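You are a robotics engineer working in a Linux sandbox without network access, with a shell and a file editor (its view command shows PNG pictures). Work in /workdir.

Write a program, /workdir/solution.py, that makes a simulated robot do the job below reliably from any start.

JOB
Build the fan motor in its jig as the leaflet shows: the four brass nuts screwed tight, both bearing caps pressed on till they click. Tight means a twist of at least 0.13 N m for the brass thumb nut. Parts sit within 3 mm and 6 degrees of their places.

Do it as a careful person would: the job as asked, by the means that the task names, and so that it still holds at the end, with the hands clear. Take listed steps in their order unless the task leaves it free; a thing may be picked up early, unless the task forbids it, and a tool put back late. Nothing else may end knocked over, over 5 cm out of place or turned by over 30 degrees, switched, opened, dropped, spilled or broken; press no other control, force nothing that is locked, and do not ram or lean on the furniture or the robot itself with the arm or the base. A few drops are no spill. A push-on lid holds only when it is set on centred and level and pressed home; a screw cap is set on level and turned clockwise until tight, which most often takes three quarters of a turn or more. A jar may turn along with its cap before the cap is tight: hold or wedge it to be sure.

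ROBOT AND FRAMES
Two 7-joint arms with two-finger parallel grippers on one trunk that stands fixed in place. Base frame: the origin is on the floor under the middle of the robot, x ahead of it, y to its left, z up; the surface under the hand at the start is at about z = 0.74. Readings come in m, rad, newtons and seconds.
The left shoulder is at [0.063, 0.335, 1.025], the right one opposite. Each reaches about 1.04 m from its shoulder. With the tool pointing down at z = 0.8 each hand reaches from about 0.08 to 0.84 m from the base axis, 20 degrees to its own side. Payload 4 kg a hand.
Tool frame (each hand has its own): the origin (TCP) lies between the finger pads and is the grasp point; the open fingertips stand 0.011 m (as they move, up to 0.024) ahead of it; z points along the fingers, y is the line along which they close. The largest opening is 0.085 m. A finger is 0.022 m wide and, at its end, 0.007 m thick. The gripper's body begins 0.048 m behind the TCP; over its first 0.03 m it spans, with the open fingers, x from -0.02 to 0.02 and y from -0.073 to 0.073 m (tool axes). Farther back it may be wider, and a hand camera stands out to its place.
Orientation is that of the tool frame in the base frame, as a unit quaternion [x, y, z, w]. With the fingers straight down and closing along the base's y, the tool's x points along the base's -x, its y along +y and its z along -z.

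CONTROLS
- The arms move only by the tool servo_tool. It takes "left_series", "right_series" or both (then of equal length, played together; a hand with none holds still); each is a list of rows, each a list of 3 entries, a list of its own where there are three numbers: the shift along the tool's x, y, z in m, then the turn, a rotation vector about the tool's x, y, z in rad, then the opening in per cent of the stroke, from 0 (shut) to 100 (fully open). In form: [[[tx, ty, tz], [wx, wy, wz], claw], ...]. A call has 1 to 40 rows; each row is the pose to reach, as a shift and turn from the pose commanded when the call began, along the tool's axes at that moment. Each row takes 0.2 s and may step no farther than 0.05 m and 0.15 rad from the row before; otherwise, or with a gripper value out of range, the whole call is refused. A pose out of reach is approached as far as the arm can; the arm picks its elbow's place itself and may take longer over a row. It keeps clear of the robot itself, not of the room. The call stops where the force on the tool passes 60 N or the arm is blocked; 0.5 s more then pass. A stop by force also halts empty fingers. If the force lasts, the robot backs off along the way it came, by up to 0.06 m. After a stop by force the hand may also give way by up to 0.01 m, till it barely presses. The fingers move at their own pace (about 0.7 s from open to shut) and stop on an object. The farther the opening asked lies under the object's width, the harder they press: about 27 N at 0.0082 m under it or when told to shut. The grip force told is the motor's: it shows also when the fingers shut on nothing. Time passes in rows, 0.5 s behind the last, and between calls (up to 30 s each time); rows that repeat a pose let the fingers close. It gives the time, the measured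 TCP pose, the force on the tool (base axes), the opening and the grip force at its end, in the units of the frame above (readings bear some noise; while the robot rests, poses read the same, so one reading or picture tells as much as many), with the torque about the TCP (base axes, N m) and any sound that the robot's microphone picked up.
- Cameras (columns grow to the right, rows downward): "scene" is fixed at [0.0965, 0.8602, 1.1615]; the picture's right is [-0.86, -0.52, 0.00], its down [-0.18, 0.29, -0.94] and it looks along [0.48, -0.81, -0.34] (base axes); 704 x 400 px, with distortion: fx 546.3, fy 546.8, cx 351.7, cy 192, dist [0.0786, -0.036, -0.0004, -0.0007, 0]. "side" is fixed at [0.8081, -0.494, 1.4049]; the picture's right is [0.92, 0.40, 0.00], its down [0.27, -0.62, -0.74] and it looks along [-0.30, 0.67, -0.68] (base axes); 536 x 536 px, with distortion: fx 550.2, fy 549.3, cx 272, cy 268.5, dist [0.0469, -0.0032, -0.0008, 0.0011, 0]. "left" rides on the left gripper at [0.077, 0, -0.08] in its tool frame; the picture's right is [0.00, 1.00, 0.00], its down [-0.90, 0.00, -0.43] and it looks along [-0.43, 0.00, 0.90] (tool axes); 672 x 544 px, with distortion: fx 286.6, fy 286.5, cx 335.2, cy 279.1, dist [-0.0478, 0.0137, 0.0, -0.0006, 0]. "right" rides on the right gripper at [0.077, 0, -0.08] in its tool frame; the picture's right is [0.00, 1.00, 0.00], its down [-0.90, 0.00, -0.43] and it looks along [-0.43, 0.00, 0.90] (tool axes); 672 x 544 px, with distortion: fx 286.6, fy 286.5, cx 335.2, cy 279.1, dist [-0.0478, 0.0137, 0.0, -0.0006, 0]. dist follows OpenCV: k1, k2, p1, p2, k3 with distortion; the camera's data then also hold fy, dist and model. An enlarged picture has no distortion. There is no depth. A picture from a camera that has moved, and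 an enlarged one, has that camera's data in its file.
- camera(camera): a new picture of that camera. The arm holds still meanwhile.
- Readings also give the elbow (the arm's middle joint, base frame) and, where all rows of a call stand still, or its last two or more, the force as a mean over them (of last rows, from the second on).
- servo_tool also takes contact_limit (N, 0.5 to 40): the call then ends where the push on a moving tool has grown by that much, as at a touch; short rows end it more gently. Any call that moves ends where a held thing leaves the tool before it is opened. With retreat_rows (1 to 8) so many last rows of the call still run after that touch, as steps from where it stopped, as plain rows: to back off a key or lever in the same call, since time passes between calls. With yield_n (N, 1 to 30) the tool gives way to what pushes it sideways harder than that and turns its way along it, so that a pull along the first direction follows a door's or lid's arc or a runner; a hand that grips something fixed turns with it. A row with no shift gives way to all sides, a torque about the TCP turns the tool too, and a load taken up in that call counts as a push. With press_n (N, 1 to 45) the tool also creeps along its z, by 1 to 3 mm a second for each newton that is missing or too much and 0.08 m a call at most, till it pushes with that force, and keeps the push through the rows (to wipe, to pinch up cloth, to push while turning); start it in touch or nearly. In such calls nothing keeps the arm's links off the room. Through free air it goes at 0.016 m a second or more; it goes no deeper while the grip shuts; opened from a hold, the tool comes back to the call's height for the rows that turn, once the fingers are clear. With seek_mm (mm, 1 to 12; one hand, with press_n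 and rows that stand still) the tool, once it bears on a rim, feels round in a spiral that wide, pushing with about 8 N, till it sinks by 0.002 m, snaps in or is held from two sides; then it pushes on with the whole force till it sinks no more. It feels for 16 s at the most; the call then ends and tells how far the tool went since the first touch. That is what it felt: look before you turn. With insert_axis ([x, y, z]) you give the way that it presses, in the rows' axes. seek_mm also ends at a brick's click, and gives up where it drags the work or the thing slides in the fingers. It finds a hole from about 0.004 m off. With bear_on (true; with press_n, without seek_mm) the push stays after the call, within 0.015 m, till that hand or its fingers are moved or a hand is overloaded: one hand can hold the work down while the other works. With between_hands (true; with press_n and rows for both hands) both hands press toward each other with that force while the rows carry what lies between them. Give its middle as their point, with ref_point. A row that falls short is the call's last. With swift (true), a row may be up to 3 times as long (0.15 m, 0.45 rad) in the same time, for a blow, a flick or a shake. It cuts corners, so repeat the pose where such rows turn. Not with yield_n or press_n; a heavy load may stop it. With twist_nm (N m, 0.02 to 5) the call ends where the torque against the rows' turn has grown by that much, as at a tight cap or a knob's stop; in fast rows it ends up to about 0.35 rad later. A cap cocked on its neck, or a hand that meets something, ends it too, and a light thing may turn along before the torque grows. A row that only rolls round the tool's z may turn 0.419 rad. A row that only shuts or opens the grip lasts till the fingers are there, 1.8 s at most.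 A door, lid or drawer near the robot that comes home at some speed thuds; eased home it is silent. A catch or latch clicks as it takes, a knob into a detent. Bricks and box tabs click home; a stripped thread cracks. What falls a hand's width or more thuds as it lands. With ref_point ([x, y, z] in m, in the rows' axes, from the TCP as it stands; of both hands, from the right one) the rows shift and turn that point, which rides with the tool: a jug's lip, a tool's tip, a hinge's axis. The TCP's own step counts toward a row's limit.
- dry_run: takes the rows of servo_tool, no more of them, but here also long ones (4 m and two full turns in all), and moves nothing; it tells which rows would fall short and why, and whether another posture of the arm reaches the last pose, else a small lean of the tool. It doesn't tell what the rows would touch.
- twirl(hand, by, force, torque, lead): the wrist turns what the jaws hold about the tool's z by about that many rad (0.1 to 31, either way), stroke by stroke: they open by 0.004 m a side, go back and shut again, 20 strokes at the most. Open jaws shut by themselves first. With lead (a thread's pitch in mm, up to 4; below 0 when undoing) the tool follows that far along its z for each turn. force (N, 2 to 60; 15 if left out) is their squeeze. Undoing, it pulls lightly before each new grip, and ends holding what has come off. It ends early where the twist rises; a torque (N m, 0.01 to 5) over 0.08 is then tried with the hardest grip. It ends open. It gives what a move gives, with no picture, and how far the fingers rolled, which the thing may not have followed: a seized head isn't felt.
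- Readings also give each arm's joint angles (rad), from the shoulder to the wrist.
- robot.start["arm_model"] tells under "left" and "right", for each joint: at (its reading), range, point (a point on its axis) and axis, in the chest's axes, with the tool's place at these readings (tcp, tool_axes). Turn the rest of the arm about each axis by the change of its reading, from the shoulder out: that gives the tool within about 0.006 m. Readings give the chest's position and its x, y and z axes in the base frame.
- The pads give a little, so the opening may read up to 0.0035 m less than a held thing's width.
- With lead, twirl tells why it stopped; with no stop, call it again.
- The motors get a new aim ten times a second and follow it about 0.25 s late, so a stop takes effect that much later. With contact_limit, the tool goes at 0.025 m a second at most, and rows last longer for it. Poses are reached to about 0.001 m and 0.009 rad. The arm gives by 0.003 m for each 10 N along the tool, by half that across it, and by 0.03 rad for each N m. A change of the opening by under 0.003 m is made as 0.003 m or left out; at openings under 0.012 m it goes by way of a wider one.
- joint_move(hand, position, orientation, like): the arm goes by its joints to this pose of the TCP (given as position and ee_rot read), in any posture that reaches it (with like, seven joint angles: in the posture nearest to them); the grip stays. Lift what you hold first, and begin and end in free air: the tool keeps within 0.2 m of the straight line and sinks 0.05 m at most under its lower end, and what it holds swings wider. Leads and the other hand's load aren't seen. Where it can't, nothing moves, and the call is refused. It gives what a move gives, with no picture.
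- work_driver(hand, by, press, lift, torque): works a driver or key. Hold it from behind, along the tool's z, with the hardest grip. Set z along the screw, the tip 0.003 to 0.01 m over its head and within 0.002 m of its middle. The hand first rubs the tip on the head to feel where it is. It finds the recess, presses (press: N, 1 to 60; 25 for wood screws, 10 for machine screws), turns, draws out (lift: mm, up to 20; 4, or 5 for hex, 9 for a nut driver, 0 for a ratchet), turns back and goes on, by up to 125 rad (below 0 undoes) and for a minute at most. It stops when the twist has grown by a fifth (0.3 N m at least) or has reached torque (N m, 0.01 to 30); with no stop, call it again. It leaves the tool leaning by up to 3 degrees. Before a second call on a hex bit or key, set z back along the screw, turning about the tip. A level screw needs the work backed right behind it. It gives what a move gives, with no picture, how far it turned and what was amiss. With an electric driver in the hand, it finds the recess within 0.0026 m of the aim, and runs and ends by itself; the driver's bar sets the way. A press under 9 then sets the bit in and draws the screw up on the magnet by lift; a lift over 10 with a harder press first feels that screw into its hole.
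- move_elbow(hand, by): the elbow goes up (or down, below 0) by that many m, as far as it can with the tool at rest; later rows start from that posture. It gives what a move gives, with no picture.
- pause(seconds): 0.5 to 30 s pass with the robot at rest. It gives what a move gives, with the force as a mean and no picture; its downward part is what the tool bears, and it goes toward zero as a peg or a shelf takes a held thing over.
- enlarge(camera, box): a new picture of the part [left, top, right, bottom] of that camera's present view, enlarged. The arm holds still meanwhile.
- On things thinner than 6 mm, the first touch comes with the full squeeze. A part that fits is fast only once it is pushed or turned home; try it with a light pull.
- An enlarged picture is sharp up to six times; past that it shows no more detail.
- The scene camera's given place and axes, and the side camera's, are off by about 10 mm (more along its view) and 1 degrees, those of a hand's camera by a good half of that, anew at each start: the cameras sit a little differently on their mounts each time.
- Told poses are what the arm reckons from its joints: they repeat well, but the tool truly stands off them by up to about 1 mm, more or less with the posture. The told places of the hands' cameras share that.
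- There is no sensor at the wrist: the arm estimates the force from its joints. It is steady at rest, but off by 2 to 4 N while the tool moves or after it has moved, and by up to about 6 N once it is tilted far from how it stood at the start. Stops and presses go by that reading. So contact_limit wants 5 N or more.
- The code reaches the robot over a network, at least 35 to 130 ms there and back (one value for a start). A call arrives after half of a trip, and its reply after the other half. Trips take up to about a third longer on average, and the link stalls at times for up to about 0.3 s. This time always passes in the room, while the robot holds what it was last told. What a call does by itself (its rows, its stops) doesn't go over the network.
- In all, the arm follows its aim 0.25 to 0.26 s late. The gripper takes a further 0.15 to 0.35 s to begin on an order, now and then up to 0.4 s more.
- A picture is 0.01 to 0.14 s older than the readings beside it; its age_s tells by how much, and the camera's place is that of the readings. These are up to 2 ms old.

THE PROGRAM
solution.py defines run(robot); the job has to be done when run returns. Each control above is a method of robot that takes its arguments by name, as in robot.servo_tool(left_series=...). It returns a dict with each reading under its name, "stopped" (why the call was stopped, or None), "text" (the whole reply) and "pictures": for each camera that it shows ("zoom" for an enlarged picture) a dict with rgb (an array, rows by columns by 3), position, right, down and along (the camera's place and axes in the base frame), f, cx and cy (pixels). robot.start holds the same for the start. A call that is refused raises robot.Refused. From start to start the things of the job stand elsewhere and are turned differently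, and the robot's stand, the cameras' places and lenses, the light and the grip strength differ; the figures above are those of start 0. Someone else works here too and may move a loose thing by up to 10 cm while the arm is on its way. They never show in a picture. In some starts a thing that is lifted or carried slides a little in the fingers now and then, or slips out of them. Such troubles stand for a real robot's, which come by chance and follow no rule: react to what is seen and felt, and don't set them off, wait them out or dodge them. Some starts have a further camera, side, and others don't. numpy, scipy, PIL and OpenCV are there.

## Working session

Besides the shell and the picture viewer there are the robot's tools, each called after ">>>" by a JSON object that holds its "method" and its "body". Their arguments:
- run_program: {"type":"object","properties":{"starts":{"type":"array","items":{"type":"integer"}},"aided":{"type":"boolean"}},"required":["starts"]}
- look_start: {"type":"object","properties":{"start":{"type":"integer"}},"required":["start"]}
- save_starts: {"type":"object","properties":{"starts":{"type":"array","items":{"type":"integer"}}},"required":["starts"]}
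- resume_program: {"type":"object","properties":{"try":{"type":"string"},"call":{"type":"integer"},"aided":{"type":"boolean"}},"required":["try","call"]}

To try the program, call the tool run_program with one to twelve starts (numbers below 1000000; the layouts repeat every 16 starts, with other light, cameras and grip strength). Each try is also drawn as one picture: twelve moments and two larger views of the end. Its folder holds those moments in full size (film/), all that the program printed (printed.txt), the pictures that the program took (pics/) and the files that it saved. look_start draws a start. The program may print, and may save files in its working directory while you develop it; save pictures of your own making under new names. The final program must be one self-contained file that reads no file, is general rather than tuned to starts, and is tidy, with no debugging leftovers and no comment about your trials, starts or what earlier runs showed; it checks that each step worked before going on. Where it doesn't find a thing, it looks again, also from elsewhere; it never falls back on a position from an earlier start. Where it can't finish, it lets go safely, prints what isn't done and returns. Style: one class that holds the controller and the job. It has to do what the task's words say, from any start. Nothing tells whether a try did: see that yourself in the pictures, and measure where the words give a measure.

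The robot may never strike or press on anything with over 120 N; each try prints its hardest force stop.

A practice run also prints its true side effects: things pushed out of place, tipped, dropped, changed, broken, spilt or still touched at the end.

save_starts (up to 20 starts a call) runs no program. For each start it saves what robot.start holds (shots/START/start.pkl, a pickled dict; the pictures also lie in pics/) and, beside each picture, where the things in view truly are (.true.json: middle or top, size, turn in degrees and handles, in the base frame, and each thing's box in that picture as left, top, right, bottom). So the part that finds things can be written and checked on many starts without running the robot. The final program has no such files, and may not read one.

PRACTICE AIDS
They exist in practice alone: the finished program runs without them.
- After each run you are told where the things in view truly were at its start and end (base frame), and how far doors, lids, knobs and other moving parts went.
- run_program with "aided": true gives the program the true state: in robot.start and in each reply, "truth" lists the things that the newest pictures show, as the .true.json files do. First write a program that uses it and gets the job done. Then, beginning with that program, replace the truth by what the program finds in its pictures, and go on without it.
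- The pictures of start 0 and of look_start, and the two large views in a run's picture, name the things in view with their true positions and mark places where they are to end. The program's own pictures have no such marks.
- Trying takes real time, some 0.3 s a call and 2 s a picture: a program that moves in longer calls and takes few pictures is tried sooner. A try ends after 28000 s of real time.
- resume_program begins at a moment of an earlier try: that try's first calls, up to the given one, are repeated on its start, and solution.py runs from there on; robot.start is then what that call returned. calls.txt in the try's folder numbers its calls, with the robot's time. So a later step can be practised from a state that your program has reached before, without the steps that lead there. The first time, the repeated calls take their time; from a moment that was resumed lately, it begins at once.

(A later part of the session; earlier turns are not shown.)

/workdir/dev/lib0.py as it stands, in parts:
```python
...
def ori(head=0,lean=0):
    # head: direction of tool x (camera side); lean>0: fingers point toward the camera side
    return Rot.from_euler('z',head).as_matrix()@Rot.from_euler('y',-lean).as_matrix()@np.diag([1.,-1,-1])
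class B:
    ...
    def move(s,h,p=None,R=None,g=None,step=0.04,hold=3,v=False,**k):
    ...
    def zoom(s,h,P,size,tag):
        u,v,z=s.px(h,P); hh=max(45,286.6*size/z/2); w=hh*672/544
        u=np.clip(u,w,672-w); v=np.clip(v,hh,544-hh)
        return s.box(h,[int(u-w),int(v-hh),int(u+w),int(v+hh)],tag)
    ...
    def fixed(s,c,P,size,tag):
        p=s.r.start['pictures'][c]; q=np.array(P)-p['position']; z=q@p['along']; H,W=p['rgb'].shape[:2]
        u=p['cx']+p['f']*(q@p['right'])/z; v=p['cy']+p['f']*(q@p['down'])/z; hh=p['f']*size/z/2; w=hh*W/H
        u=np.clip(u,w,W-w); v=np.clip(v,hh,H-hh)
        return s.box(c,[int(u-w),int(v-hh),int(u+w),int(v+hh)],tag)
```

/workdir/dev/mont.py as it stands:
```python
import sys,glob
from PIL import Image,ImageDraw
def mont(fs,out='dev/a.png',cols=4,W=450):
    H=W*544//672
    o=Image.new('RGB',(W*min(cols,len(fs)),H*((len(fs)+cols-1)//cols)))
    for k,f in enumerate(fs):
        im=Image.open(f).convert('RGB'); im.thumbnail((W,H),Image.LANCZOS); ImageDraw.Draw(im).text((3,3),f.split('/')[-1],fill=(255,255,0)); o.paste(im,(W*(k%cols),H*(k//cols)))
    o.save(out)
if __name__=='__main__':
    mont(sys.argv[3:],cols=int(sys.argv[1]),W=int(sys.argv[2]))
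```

View /workdir/dev/a.png

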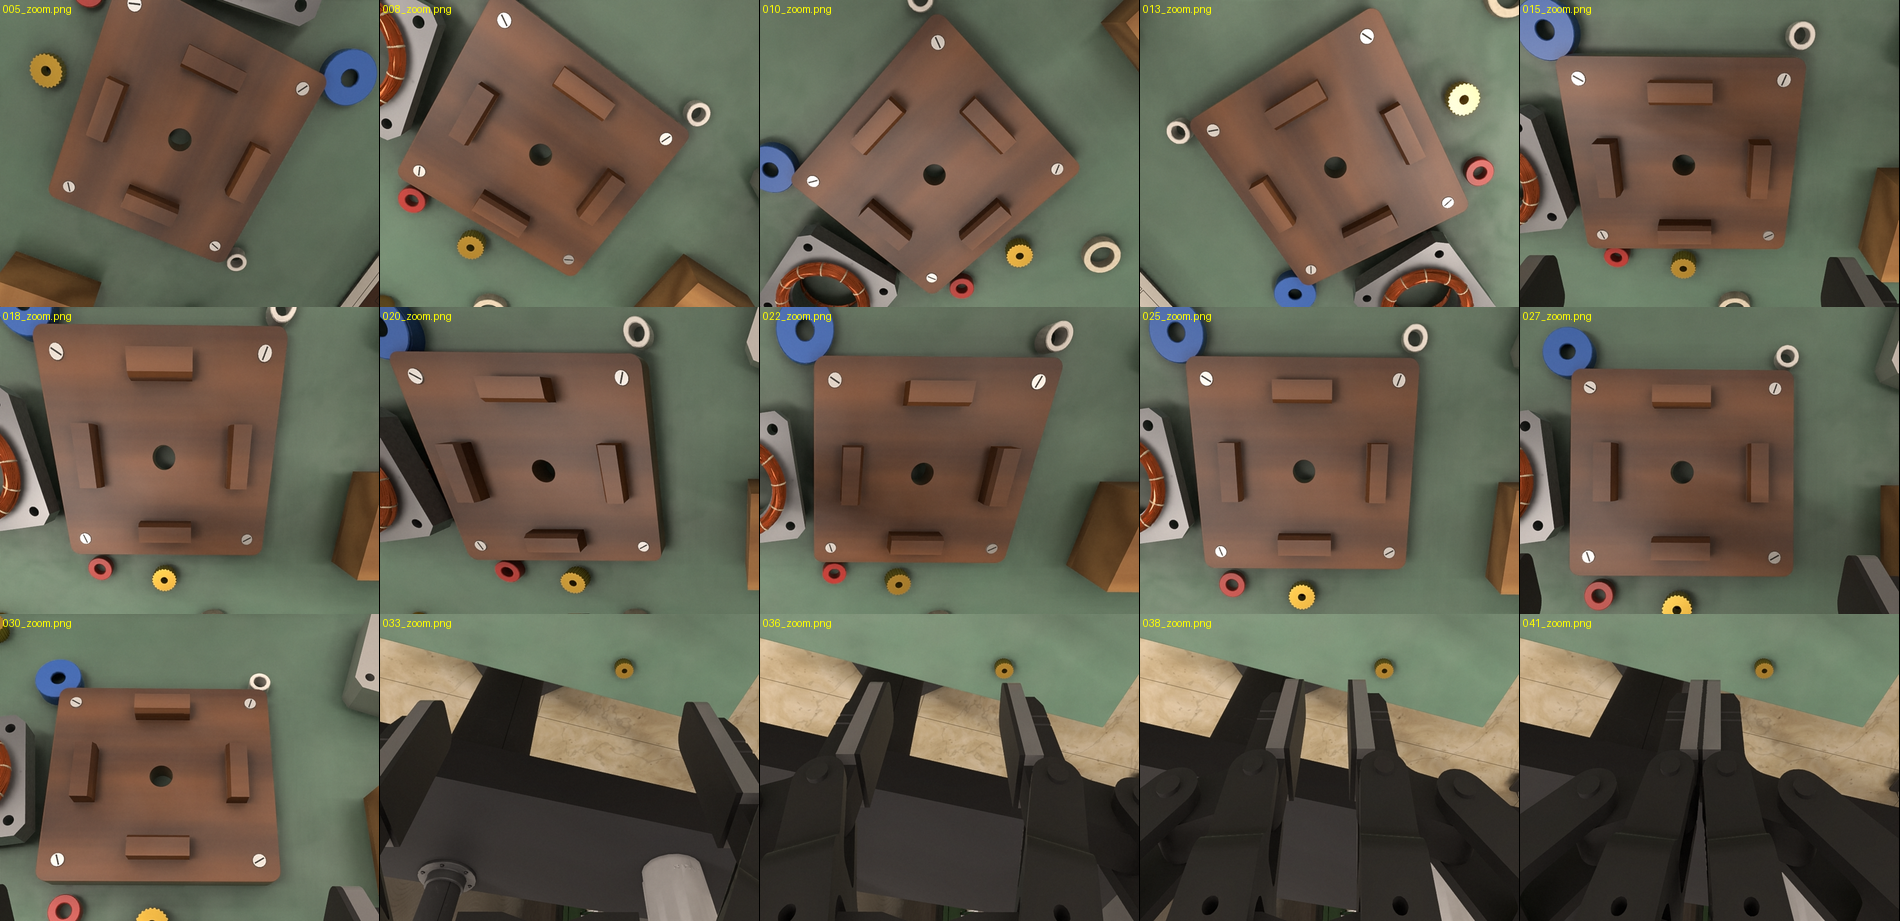

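```bash
cd /workdir; python3 dev/mont.py 4 500 $(ls runs/005_start0/pics/*zoom.png | tail -n +16 | head -8); cp dev/a.png dev/b.png;  python3 dev/mont.py 6 330 $(ls runs/005_start0/pics/*zoom.png | tail -n +24); ls -la --time-style=full-iso runs/005_start0/pics | sed -n '10,16p'; df -h /workdir | tail -1
```

```text
-rw-r--r-- 1 agent agent    276 1970-01-01 00:00:00.000000000 +0000 000_side.json
-rw-r--r-- 1 agent agent 417762 1970-01-01 00:00:00.000000000 +0000 000_side.png
-rw-r--r-- 1 agent agent    196 1970-01-01 00:00:00.000000000 +0000 005_zoom.json
-rw-r--r-- 1 agent agent 398858 1970-01-01 00:00:00.000000000 +0000 005_zoom.png
-rw-r--r-- 1 agent agent    201 1970-01-01 00:00:00.000000000 +0000 008_zoom.json
-rw-r--r-- 1 agent agent 417795 1970-01-01 00:00:00.000000000 +0000 008_zoom.png
-rw-r--r-- 1 agent agent    202 1970-01-01 00:00:00.000000000 +0000 010_zoom.json
/dev/vda        252G  1.5G   80G   2% /
```

View /workdir/dev/b.png

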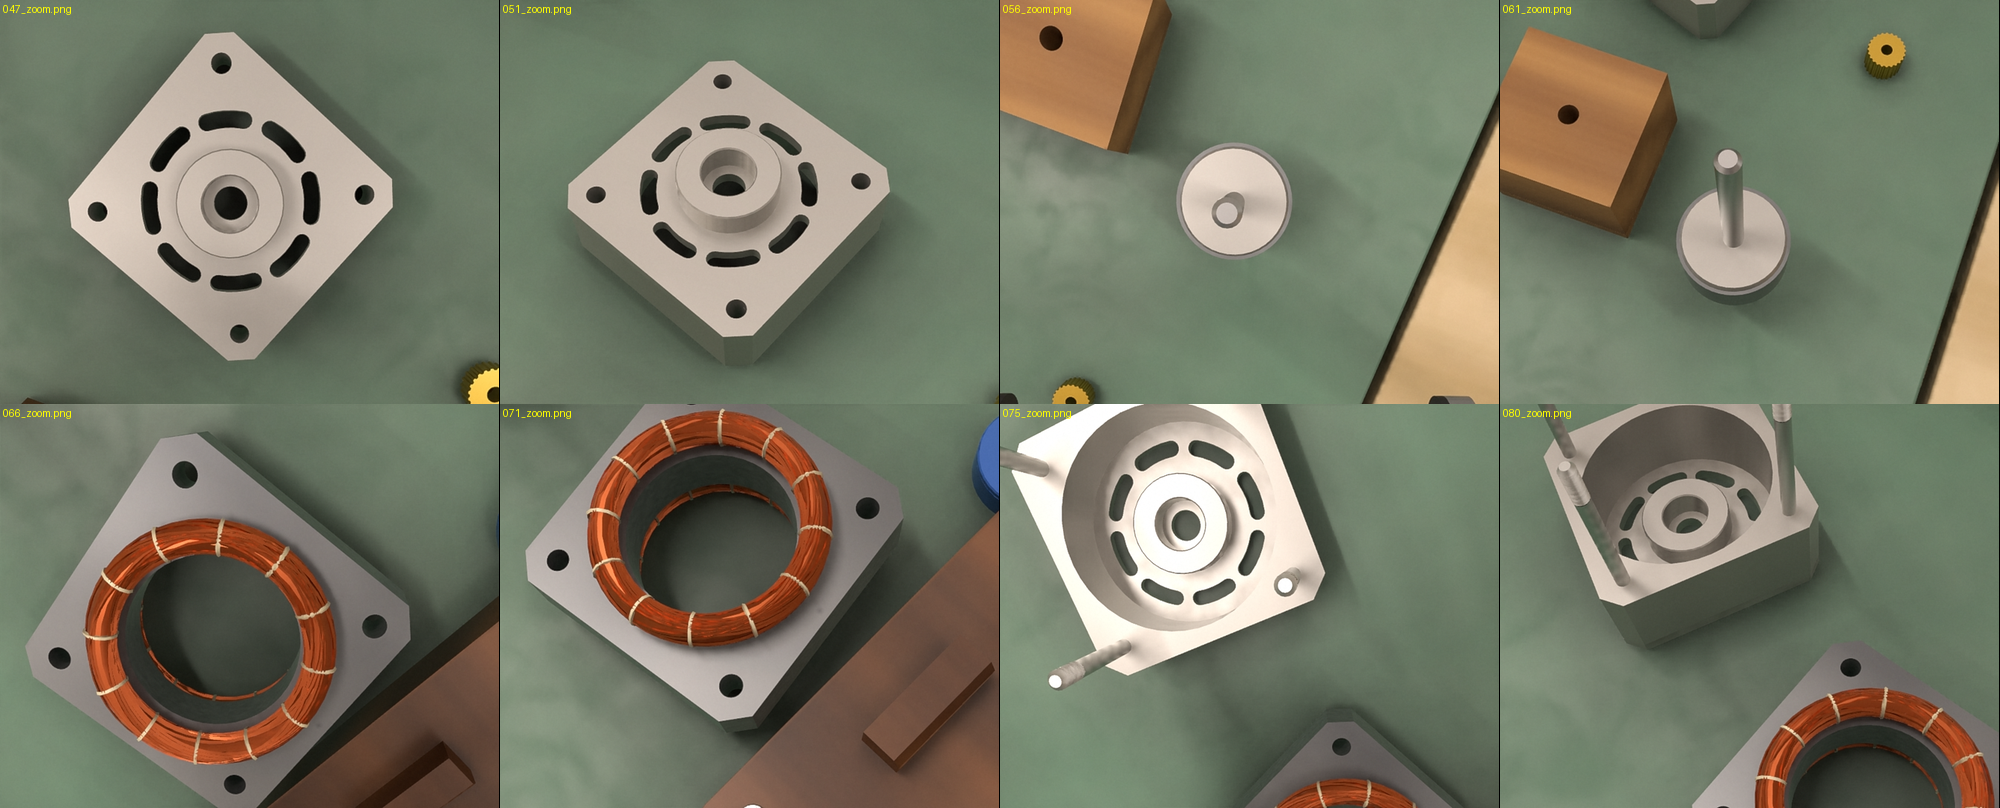

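View /workdir/dev/a.png

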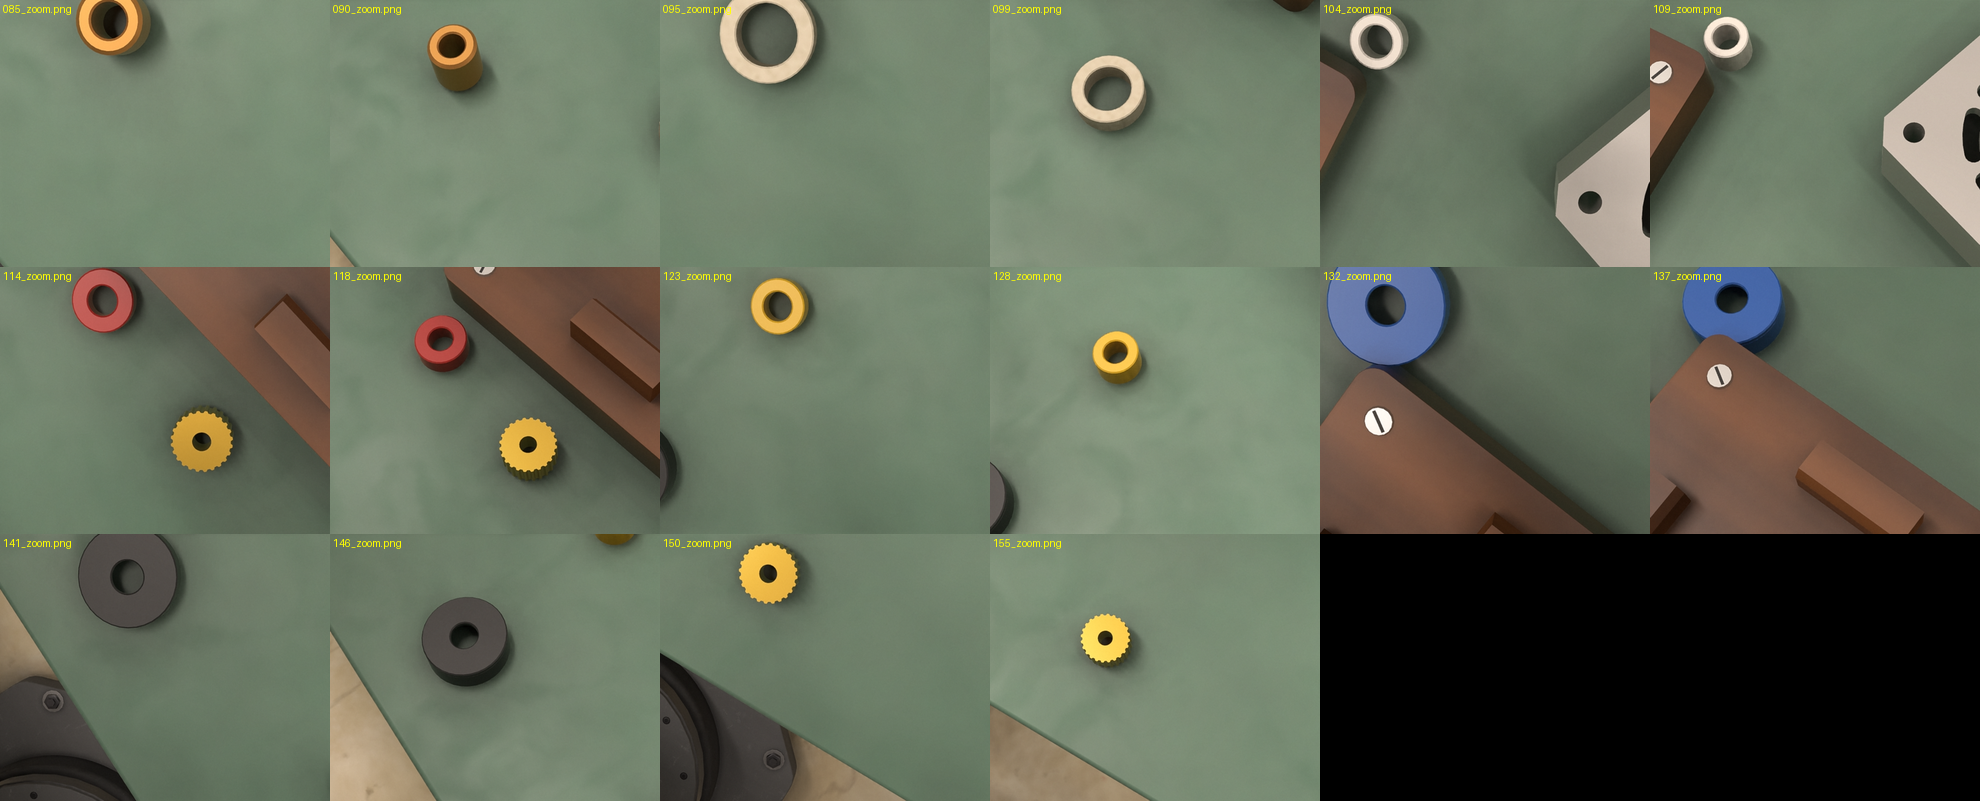

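```bash
cd /workdir; cat > dev/cal0.py <<'E'
import json,glob,numpy as np,cv2
from scipy.optimize import least_squares
from scipy.spatial.transform import Rotation as Rot
np.set_printoptions(precision=4,suppress=True,linewidth=200)
def load(run):
    log=json.load(open(run+'/log.json')); fs=sorted(glob.glob(run+'/pics/*zoom.png'))
    for l,f in zip(log,fs):
        l['f']=f; l['c']=json.load(open(f[:-3]+'json')); l['im']=cv2.imread(f)[...,::-1].copy()
        c=l['c']; R=np.array([c['right'],c['down'],c['along']]).T; u,_,v=np.linalg.svd(R); l['R']=u@v; l['p']=np.array(c['position'])
    return log
def pose(l,e):
    return l['R']@Rot.from_rotvec(e[3:6]).as_matrix(), l['p']+l['R']@e[:3]
def proj(l,P,e):
    R,p=pose(l,e); q=(P-p)@R; f=l['c']['f']*(1+(e[6] if len(e)>6 else 0))
    return np.stack([q[...,0]/q[...,2]*f+l['c']['cx'],q[...,1]/q[...,2]*f+l['c']['cy']],-1)
def back(l,uv,z,e):
    R,p=pose(l,e); uv=np.array(uv,float); f=l['c']['f']
    d=np.stack([(uv[...,0]-l['c']['cx'])/f,(uv[...,1]-l['c']['cy'])/f,np.ones(uv.shape[:-1])],-1)@R.T
    return p+d*((z-p[2])/d[...,2:])
if __name__=='__main__':
  log=load('runs/005_start0')
  for l in log[:3]+log[11:12]+log[23:27]: print(l['box'],l['c']['f'],l['c']['cx'],l['c']['cy'],l['im'].shape, 'left/top', 335.2-l['c']['cx']*286.6/l['c']['f'],279.1-l['c']['cy']*286.6/l['c']['f'])
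  obs=[]
  J=np.array([0.585,0.07])
  for i,l in enumerate(log[:11]):
    im=l['im'].astype(float); m=((im.min(2)>115)&(im[...,0]>im[...,1]-3)).astype('u1')
    m=cv2.morphologyEx(m,cv2.MORPH_CLOSE,cv2.getStructuringElement(2,(7,7)))
    for c in cv2.findContours(m,0,1)[0]:
        if len(c)<25: continue
        P=back(l,c[:,0],0.752,np.zeros(6))[:,:2]; ce=P.mean(0); r=np.linalg.norm(P-ce,axis=1)
        if .003<r.mean()<.005 and r.std()<.0004 and c.min()>1:
            # refine on a rectified patch
            g=np.arange(-60,61)*1e-4; X,Y=np.meshgrid(g,g,indexing='ij')
            for it in range(2):
                a=np.linspace(0,2*np.pi,72,endpoint=False); rr=np.arange(25,56)*1e-4
                Q=np.stack([ce[0]+np.cos(a)[:,None]*rr,ce[1]+np.sin(a)[:,None]*rr,np.full((72,31),.752)],-1)
                uv=proj(l,Q,np.zeros(6)).astype('f'); pr=cv2.remap(im[...,2].astype('f'),uv[...,0],uv[...,1],cv2.INTER_LINEAR)
                gr=np.maximum(0,-np.gradient(pr,axis=1))**3; re=(gr*rr).sum(1)/gr.sum(1)
                s=least_squares(lambda x:(x[0]*np.cos(a)+x[1]*np.sin(a)+x[2]-re*1e3),[0,0,4],loss='cauchy',f_scale=.05).x
                ce=ce+s[:2]*1e-3
            k=int(ce[0]>J[0])*2+int(ce[1]>J[1]); obs.append((i,k,proj(l,np.r_[ce,.752],np.zeros(6))))
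  print(len(obs), s)
  for nf in (6,7):
    def res(x): return np.concatenate([proj(log[i],x[3*k:3*k+3],x[12:])-uv for i,k,uv in obs])
    x0=np.r_[np.array([[J[0]+a,J[1]+b,.752] for a in(-.056,.056) for b in (-.056,.056)]).ravel(),np.zeros(nf)]
    s=least_squares(res,x0,x_scale=1e-3); print(s.x[:12].reshape(4,3)*1e3,s.x[12:]*1e3,s.fun.std())
    r=s.fun.reshape(-1,2)
    if nf==6:
      np.save('dev/e0.npy',s.x[12:])
      for i in range(11): print(i,log[i]['c']['f'],np.round([r[n] for n,o in enumerate(obs) if o[0]==i],2).tolist())
E
python3 dev/cal0.py
```

```text
[205, 131, 465, 342] 725.3 336.0 382.8 (544, 672, 3) left/top 202.43066317385907 127.83779125878945
[205, 131, 465, 342] 725.3 336.0 382.8 (544, 672, 3) left/top 202.43066317385907 127.83779125878945
[205, 131, 465, 342] 725.3 336.0 382.8 (544, 672, 3) left/top 202.43066317385907 127.83779125878945
[150, 260, 500, 543] 528.6 354.9 36.3 (544, 672, 3) left/top 142.777866061294 259.4186152099887
[279, 189, 390, 279] 1720.0 340.1 544.4 (544, 672, 3) left/top 278.5298488372093 188.3877674418605
[279, 198, 390, 288] 1721.7 339.7 490.2 (544, 672, 3) left/top 278.6523900795725 197.49965150723125
[279, 189, 390, 279] 1720.0 340.1 544.4 (544, 672, 3) left/top 278.5298488372093 188.3877674418605
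[279, 200, 390, 290] 1723.3 339.7 478.3 (544, 672, 3) left/top 278.7048917774038 199.55448848140196
43 [-0.0015  0.001   3.8399]
[[529.6656  24.3042 757.2231]
 [529.6207 136.2527 757.2244]
 [631.6006  24.3507 757.2897]
 [631.5474 136.2843 757.246 ]] [ 4.7192 -0.481   6.356   3.1889  6.6283 -7.7278] 0.3060129962007515
0 725.3 [[0.04, 0.24], [-0.07, 0.24], [-0.2, 0.06]]
1 725.3 [[-0.09, 0.06], [-0.13, -0.14], [-0.05, 0.11], [0.01, -0.11]]
2 725.3 [[-0.51, -0.04], [-0.8, -0.08], [-0.46, -0.35], [-0.62, -0.49]]
3 725.3 [[0.36, 0.07], [0.34, -0.01], [0.28, -0.01], [0.6, -0.15]]
4 596.8 [[-0.02, 0.39], [0.08, 0.38], [-0.11, 0.73], [0.17, 0.73]]
5 492.6 [[0.22, 0.05], [0.26, -0.02], [0.27, 0.02], [0.28, -0.09]]
6 540.6 [[0.29, -0.09], [0.17, -0.03], [0.23, -0.07], [0.14, -0.12]]
7 538.7 [[-0.2, -0.33], [-0.2, -0.34], [-0.1, -0.53], [-0.2, -0.68]]
8 920.2 [[0.13, -0.08], [0.14, -0.12], [0.13, -0.0], [0.21, -0.07]]
9 690.0 [[-0.27, 0.28], [0.05, 0.52], [-0.37, 0.68], [-0.15, 0.77]]
10 711.0 [[0.0, -0.46], [0.12, -0.37], [-0.06, -0.2], [0.01, -0.23]]
[[529.6628  24.2988 757.2285]
 [529.6172 136.2611 757.2289]
 [631.6056  24.3473 757.2818]
 [631.5513 136.2911 757.2345]] [ 4.7166 -0.5064  6.4227  3.0762  6.6426 -7.7326 -0.4229] 0.3056672103140411
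```

```bash
cd /workdir; python3 - <<'E'
import json,numpy as np
log=json.load(open('runs/005_start0/log.json'))
for l in log[19:24]: print(l['tag'],l['read']['right_position'],l['read']['right_ee_rot'],l['read']['right_joint angles'])
E
cat dev/lib0.py > solution.py; cat >> solution.py <<'E'
import time
def run(robot):
    b=B(robot); t0=time.time(); tt=[]
    def lap(n):
        tt.append((n,round(time.time()-t0,1)))
    for h,sg in (('left',1),('right',-1)):
        b.move(h,[0.45,sg*0.25,1.06],ori(np.pi/2,0.1),hold=0)
        b.move(h,[0.55,sg*0.24,1.08],ori(0,0.3),v=True)
        lap('mv %.1f'%b.last['clock'])
        b.box(h,[0,0,672,544],'full'); lap('pic')
        for box in ([86,0,346,210],[326,0,586,210],[86,190,346,400],[326,190,586,400]): b.box(h,box,'survey')
        lap('4pic')
    if abs(robot.start['left_position'][0]-0.5086)<1e-3:
        h='left'
        for hd in (0.54,0.54+np.pi/2):
            b.move(h,[0.40,0.36,1.05],ori(hd,0),g=100)
            b.fixed('scene',[0.40,0.36,1.13],0.25,'grip')
            b.move(h,g=25,hold=5)
            b.fixed('scene',[0.40,0.36,1.13],0.25,'grip')
        h='right'
        b.move(h,[0.70,-0.33,0.95],ori(0,0))
        r=robot.dry_run(right_series=[[[0.005*i,0,0],[0,0,0],100] for i in range(1,16)]); print(r)
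        r=b.move(h,[0.78,-0.33,0.95],step=0.01,v=True); print({k:v for k,v in r.items() if not k.startswith(('left','chest','text'))})
        lap('x')
        r=robot.pause(seconds=20); lap('pause20')
    print(tt, t0)
E
```

```text
wound stator [0.5719, 0.173, 0.8657] [0.923, 0.38, -0.006, -0.053] [0.719, 1.222, -0.07, 0.339, -0.038, 1.557, 0.037]
wound stator [0.5086, 0.1113, 0.8595] [0.883, 0.348, 0.269, -0.163] [0.572, 0.672, -0.211, 1.829, -0.084, 0.023, 0.14]
studded end bell [0.5806, 0.2476, 0.8573] [0.909, 0.401, 0.065, -0.09] [0.792, 1.307, 0.065, 0.182, -0.183, 1.468, 0.052]
studded end bell [0.5215, 0.1844, 0.8368] [0.85, 0.357, 0.33, -0.204] [0.592, 0.831, -0.3, 1.761, -0.218, -0.216, 0.323]
sleeve bearing [0.3822, 0.0482, 0.8754] [0.903, 0.414, 0.064, -0.091] [0.754, 0.518, -0.044, 1.799, -0.171, 0.648, 0.197]
```

>>> {"method": "run_program", "body": {"starts": [0,7,14]}}

```text
start 0: the program ran to its end; ended at 50 s after 26 calls; force stops 0; side effects: none; picture: runs/006_start0/film.png
truly, at the start (base frame, m): studded end bell middle [0.603, 0.317, 0.78], turned 72.0 degrees; front end bell middle [0.664, -0.09, 0.756], turned 160.0 degrees; sleeve bearing middle [0.47, 0.419, 0.748], turned 164.0 degrees; felt oil ring middle [0.441, 0.346, 0.744], turned -23.0 degrees; sleeve bearing middle [0.408, 0.113, 0.748], turned 24.0 degrees; felt oil ring middle [0.451, 0.044, 0.744], turned 92.0 degrees; wound stator middle [0.573, 0.195, 0.758], turned -82.0 degrees; motor rotor middle [0.506, -0.168, 0.799], turned -69.0 degrees; nylon spacer middle [0.653, 0.015, 0.745], turned -45.0 degrees; thrust ring middle [0.502, 0.132, 0.744], turned 68.0 degrees; oil slinger middle [0.451, 0.225, 0.744], turned 56.0 degrees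; blue bearing cap middle [0.655, 0.153, 0.745], turned 19.0 degrees; black bearing cap middle [0.38, 0.214, 0.745], turned -22.0 degrees; brass thumb nut middle [0.495, 0.083, 0.745], turned 37.0 degrees; brass thumb nut middle [0.637, -0.197, 0.745], turned -43.0 degrees; brass thumb nut middle [0.384, -0.124, 0.745], turned 160.0 degrees
truly, at the end (base frame, m): studded end bell middle [0.603, 0.317, 0.78], turned 72.0 degrees; front end bell middle [0.664, -0.09, 0.756], turned 160.0 degrees; sleeve bearing middle [0.47, 0.419, 0.748], turned 164.0 degrees; felt oil ring middle [0.441, 0.346, 0.744], turned -23.0 degrees; sleeve bearing middle [0.408, 0.113, 0.748], turned 24.0 degrees; felt oil ring middle [0.451, 0.044, 0.744], turned 92.0 degrees; wound stator middle [0.573, 0.195, 0.758], turned -82.0 degrees; motor rotor middle [0.506, -0.168, 0.799], turned -69.0 degrees; nylon spacer middle [0.653, 0.015, 0.745], turned -45.0 degrees; thrust ring middle [0.502, 0.132, 0.744], turned 68.0 degrees; oil slinger middle [0.451, 0.225, 0.744], turned 56.0 degrees; blue bearing cap middle [0.655, 0.153, 0.745], turned 19.0 degrees; black bearing cap middle [0.38, 0.214, 0.745], turned -22.0 degrees; brass thumb nut middle [0.495, 0.083, 0.745], turned 37.0 degrees; brass thumb nut middle [0.637, -0.197, 0.745], turned -43.0 degrees; brass thumb nut middle [0.384, -0.124, 0.745], turned 160.0 degrees
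move left [0.55 0.24 1.08] -> [0.5502, 0.2399, 1.0798] F [-1.5, -1.1, 1.5] w 0.0852 0.1 None [0.435, 0.237, 0.279, 1.529, -0.014, 1.087, -0.166]
move right [ 0.55 -0.24  1.08] -> [0.5501, -0.2403, 1.0795] F [-1.7, -1.2, 0.3] w 0.0852 0.0 None [0.663, 0.253, 0.583, 1.536, -0.117, 1.094, -0.075]
{'stopped': None, 'text': 'right hand would fall short: row 13, 14, 15 (row 13: joint 4 at its end (1 is at the shoulder); short by 0.006 m and 0.0 rad; no clear posture reaches the last pose from here; it does with the tool turned by [0.0, -0.262, 0.0] rad about the base axes)', 'right hand would fall short': 'row 13, 14, 15 (row 13: joint 4 at its end (1 is at the shoulder); short by 0.006 m and 0.0 rad; no clear posture reaches the last pose from here; it does with the tool turned by [0.0, -0.262, 0.0] rad about the base axes)', 'pictures': {}}
move right [ 0.78 -0.33  0.95] -> [0.7583, -0.3312, 0.949] F [-2.9, -0.6, 0.3] w 0.0852 0.1 None [0.009, 1.223, 0.538, 0.038, -0.531, 1.88, 0.012]
{'stopped': None, 'clock': 29.6, 'right_position': [0.7583, -0.3312, 0.949], 'right_ee_rot': [1.0, 0.0, 0.003, 0.0], 'right_ft_force': [-2.9, -0.6, 0.3], 'right_torque': [-0.11, -0.57, 0.01], 'right_grip_width': 0.0852, 'right_grasp_force': 0.1, 'right_joint angles': [0.009, 1.223, 0.538, 0.038, -0.531, 1.88, 0.012], 'right_elbow': [0.457, -0.3329, 1.165], 'right hand out of reach, approached as far as the arm can': 'row 7 (row 7: joint 4 at its end (1 is at the shoulder); short by 0.004 m and 0.0 rad)', "right joints allow a turn about the tool's z of": [2.967, -2.967], 'pictures': {}}
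[('mv 6.6', 5.8), ('pic', 7.7), ('4pic', 12.4), ('mv 13.5', 17.9), ('pic', 20.1), ('4pic', 24.9), ('x', 44.2), ('pause20', 59.8)] 1798104217.944348

start 7: the program ran to its end; ended at 11 s after 14 calls; force stops 0; side effects: none; picture: runs/006_start7/film.png
truly, at the start (base frame, m): studded end bell middle [0.744, 0.1, 0.78], turned -103.0 degrees; front end bell middle [0.749, -0.363, 0.756], turned -156.0 degrees; sleeve bearing middle [0.76, -0.02, 0.748], turned 105.0 degrees; felt oil ring middle [0.674, -0.028, 0.744], turned -132.0 degrees; sleeve bearing middle [0.584, -0.151, 0.748], turned -28.0 degrees; felt oil ring middle [0.924, -0.354, 0.744], turned 160.0 degrees; wound stator middle [0.533, 0.025, 0.758], turned -159.0 degrees; motor rotor middle [0.509, -0.371, 0.799], turned -141.0 degrees; nylon spacer middle [0.817, 0.198, 0.745], turned -57.0 degrees; thrust ring middle [0.615, 0.059, 0.744], turned 26.0 degrees; oil slinger middle [0.674, 0.032, 0.744], turned 91.0 degrees; blue bearing cap middle [0.509, 0.191, 0.745], turned 65.0 degrees; black bearing cap middle [0.544, -0.224, 0.745], turned 93.0 degrees; brass thumb nut middle [0.608, -0.191, 0.745], turned 46.0 degrees; brass thumb nut middle [0.583, -0.104, 0.745], turned 143.0 degrees; brass thumb nut middle [0.715, -0.203, 0.745], turned 178.0 degrees
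truly, at the end (base frame, m): studded end bell middle [0.744, 0.1, 0.78], turned -103.0 degrees; front end bell middle [0.749, -0.363, 0.756], turned -156.0 degrees; sleeve bearing middle [0.76, -0.02, 0.748], turned 105.0 degrees; felt oil ring middle [0.674, -0.028, 0.744], turned -132.0 degrees; sleeve bearing middle [0.584, -0.151, 0.748], turned -28.0 degrees; felt oil ring middle [0.924, -0.354, 0.744], turned 160.0 degrees; wound stator middle [0.533, 0.025, 0.758], turned -159.0 degrees; motor rotor middle [0.509, -0.371, 0.799], turned -141.0 degrees; nylon spacer middle [0.817, 0.198, 0.745], turned -57.0 degrees; thrust ring middle [0.615, 0.059, 0.744], turned 26.0 degrees; oil slinger middle [0.674, 0.032, 0.744], turned 91.0 degrees; blue bearing cap middle [0.509, 0.191, 0.745], turned 65.0 degrees; black bearing cap middle [0.544, -0.224, 0.745], turned 93.0 degrees; brass thumb nut middle [0.608, -0.191, 0.745], turned 46.0 degrees; brass thumb nut middle [0.583, -0.104, 0.745], turned 143.0 degrees; brass thumb nut middle [0.715, -0.203, 0.745], turned 178.0 degrees
move left [0.55 0.24 1.08] -> [0.4628, 0.2339, 1.0567] F [0.1, 0.7, 0.7] w 0.0853 0.1 None [-0.405, 1.054, -1.976, 1.471, 1.063, 2.049, 3.065]
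move right [ 0.55 -0.24  1.08] -> [0.55, -0.2401, 1.0802] F [0.4, 1.0, -0.5] w 0.0853 0.0 None [0.002, 0.257, -0.284, 1.506, 0.166, 1.105, -0.326]
[('mv 3.5', 3.5), ('pic', 5.1), ('4pic', 9.4), ('mv 10.8', 15.6), ('pic', 17.2), ('4pic', 21.9)] 1798104216.885958

start 14: the program ran to its end; ended at 11 s after 14 calls; force stops 0; side effects: none; picture: runs/006_start14/film.png
truly, at the start (base frame, m): studded end bell middle [0.751, 0.11, 0.78], turned -56.0 degrees; front end bell middle [0.736, -0.2, 0.756], turned 168.0 degrees; sleeve bearing middle [0.656, 0.298, 0.748], turned -126.0 degrees; felt oil ring middle [0.577, -0.041, 0.744], turned -4.0 degrees; sleeve bearing middle [0.662, -0.294, 0.748], turned 52.0 degrees; felt oil ring middle [0.732, -0.298, 0.744], turned 0.0 degrees; wound stator middle [0.61, 0.131, 0.758], turned 116.0 degrees; motor rotor middle [0.79, -0.292, 0.799], turned 164.0 degrees; nylon spacer middle [0.582, 0.014, 0.745], turned -140.0 degrees; thrust ring middle [0.77, 0.284, 0.744], turned 132.0 degrees; oil slinger middle [0.665, 0.228, 0.744], turned -61.0 degrees; blue bearing cap middle [0.525, 0.135, 0.745], turned 83.0 degrees; black bearing cap middle [0.542, -0.241, 0.745], turned 163.0 degrees; brass thumb nut middle [0.604, -0.111, 0.745], turned 80.0 degrees; brass thumb nut middle [0.623, -0.254, 0.745], turned -93.0 degrees; brass thumb nut middle [0.802, -0.067, 0.745], turned 140.0 degrees
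truly, at the end (base frame, m): studded end bell middle [0.751, 0.11, 0.78], turned -56.0 degrees; front end bell middle [0.736, -0.2, 0.756], turned 168.0 degrees; sleeve bearing middle [0.656, 0.298, 0.748], turned -126.0 degrees; felt oil ring middle [0.577, -0.041, 0.744], turned -4.0 degrees; sleeve bearing middle [0.662, -0.294, 0.748], turned 52.0 degrees; felt oil ring middle [0.732, -0.298, 0.744], turned 0.0 degrees; wound stator middle [0.61, 0.131, 0.758], turned 116.0 degrees; motor rotor middle [0.79, -0.292, 0.799], turned 164.0 degrees; nylon spacer middle [0.582, 0.014, 0.745], turned -140.0 degrees; thrust ring middle [0.77, 0.284, 0.744], turned 132.0 degrees; oil slinger middle [0.665, 0.228, 0.744], turned -61.0 degrees; blue bearing cap middle [0.525, 0.135, 0.745], turned 83.0 degrees; black bearing cap middle [0.542, -0.241, 0.745], turned 163.0 degrees; brass thumb nut middle [0.604, -0.111, 0.745], turned 80.0 degrees; brass thumb nut middle [0.623, -0.254, 0.745], turned -93.0 degrees; brass thumb nut middle [0.802, -0.067, 0.745], turned 140.0 degrees
move left [0.55 0.24 1.08] -> [0.4597, 0.2402, 1.0457] F [-0.9, 1.1, 0.4] w 0.0853 0.2 None [-0.424, 1.082, -1.993, 1.515, 1.073, 2.047, 3.063]
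move right [ 0.55 -0.24  1.08] -> [0.5494, -0.2404, 1.0796] F [0.0, -1.5, 3.9] w 0.0853 0.1 None [0.145, 0.239, -0.098, 1.522, 0.106, 1.087, -0.272]
[('mv 3.4', 3.3), ('pic', 5.0), ('4pic', 10.2), ('mv 10.4', 16.2), ('pic', 17.6), ('4pic', 22.4)] 1798104213.8116827
```

```bash
cd /workdir; ls runs
```

```text
002_start0
003_start0
004_start0
005_start0
006_start0
006_start14
006_start7
```

```bash
cd /workdir
python3 dev/mont.py 3 600 $(ls runs/006_start0/pics/*zoom.png | sed -n '1p;6p;9p'); cp dev/a.png dev/b.png; python3 - <<'E'
from PIL import Image
import glob
fs=sorted(glob.glob('runs/006_start0/pics/*zoom.png'))[10:]
o=Image.new('RGB',(1408,800))
for k,f in enumerate(fs): o.paste(Image.open(f).point(lambda v:255*(v/255)**0.6),(704*(k%2),400*(k//2)))
o.save('dev/a.png'); print(open(fs[0][:-3]+'json').read())
E
```

```text
{"position": [0.0965, 0.8602, 1.1615], "right": [-0.8567, -0.5158, 0.0], "down": [-0.1757, 0.2917, -0.9402], "along": [0.485, -0.8055, -0.3405], "f": 899.5, "cx": 355.1, "cy": 312.8, "age_s": 0.1}
```

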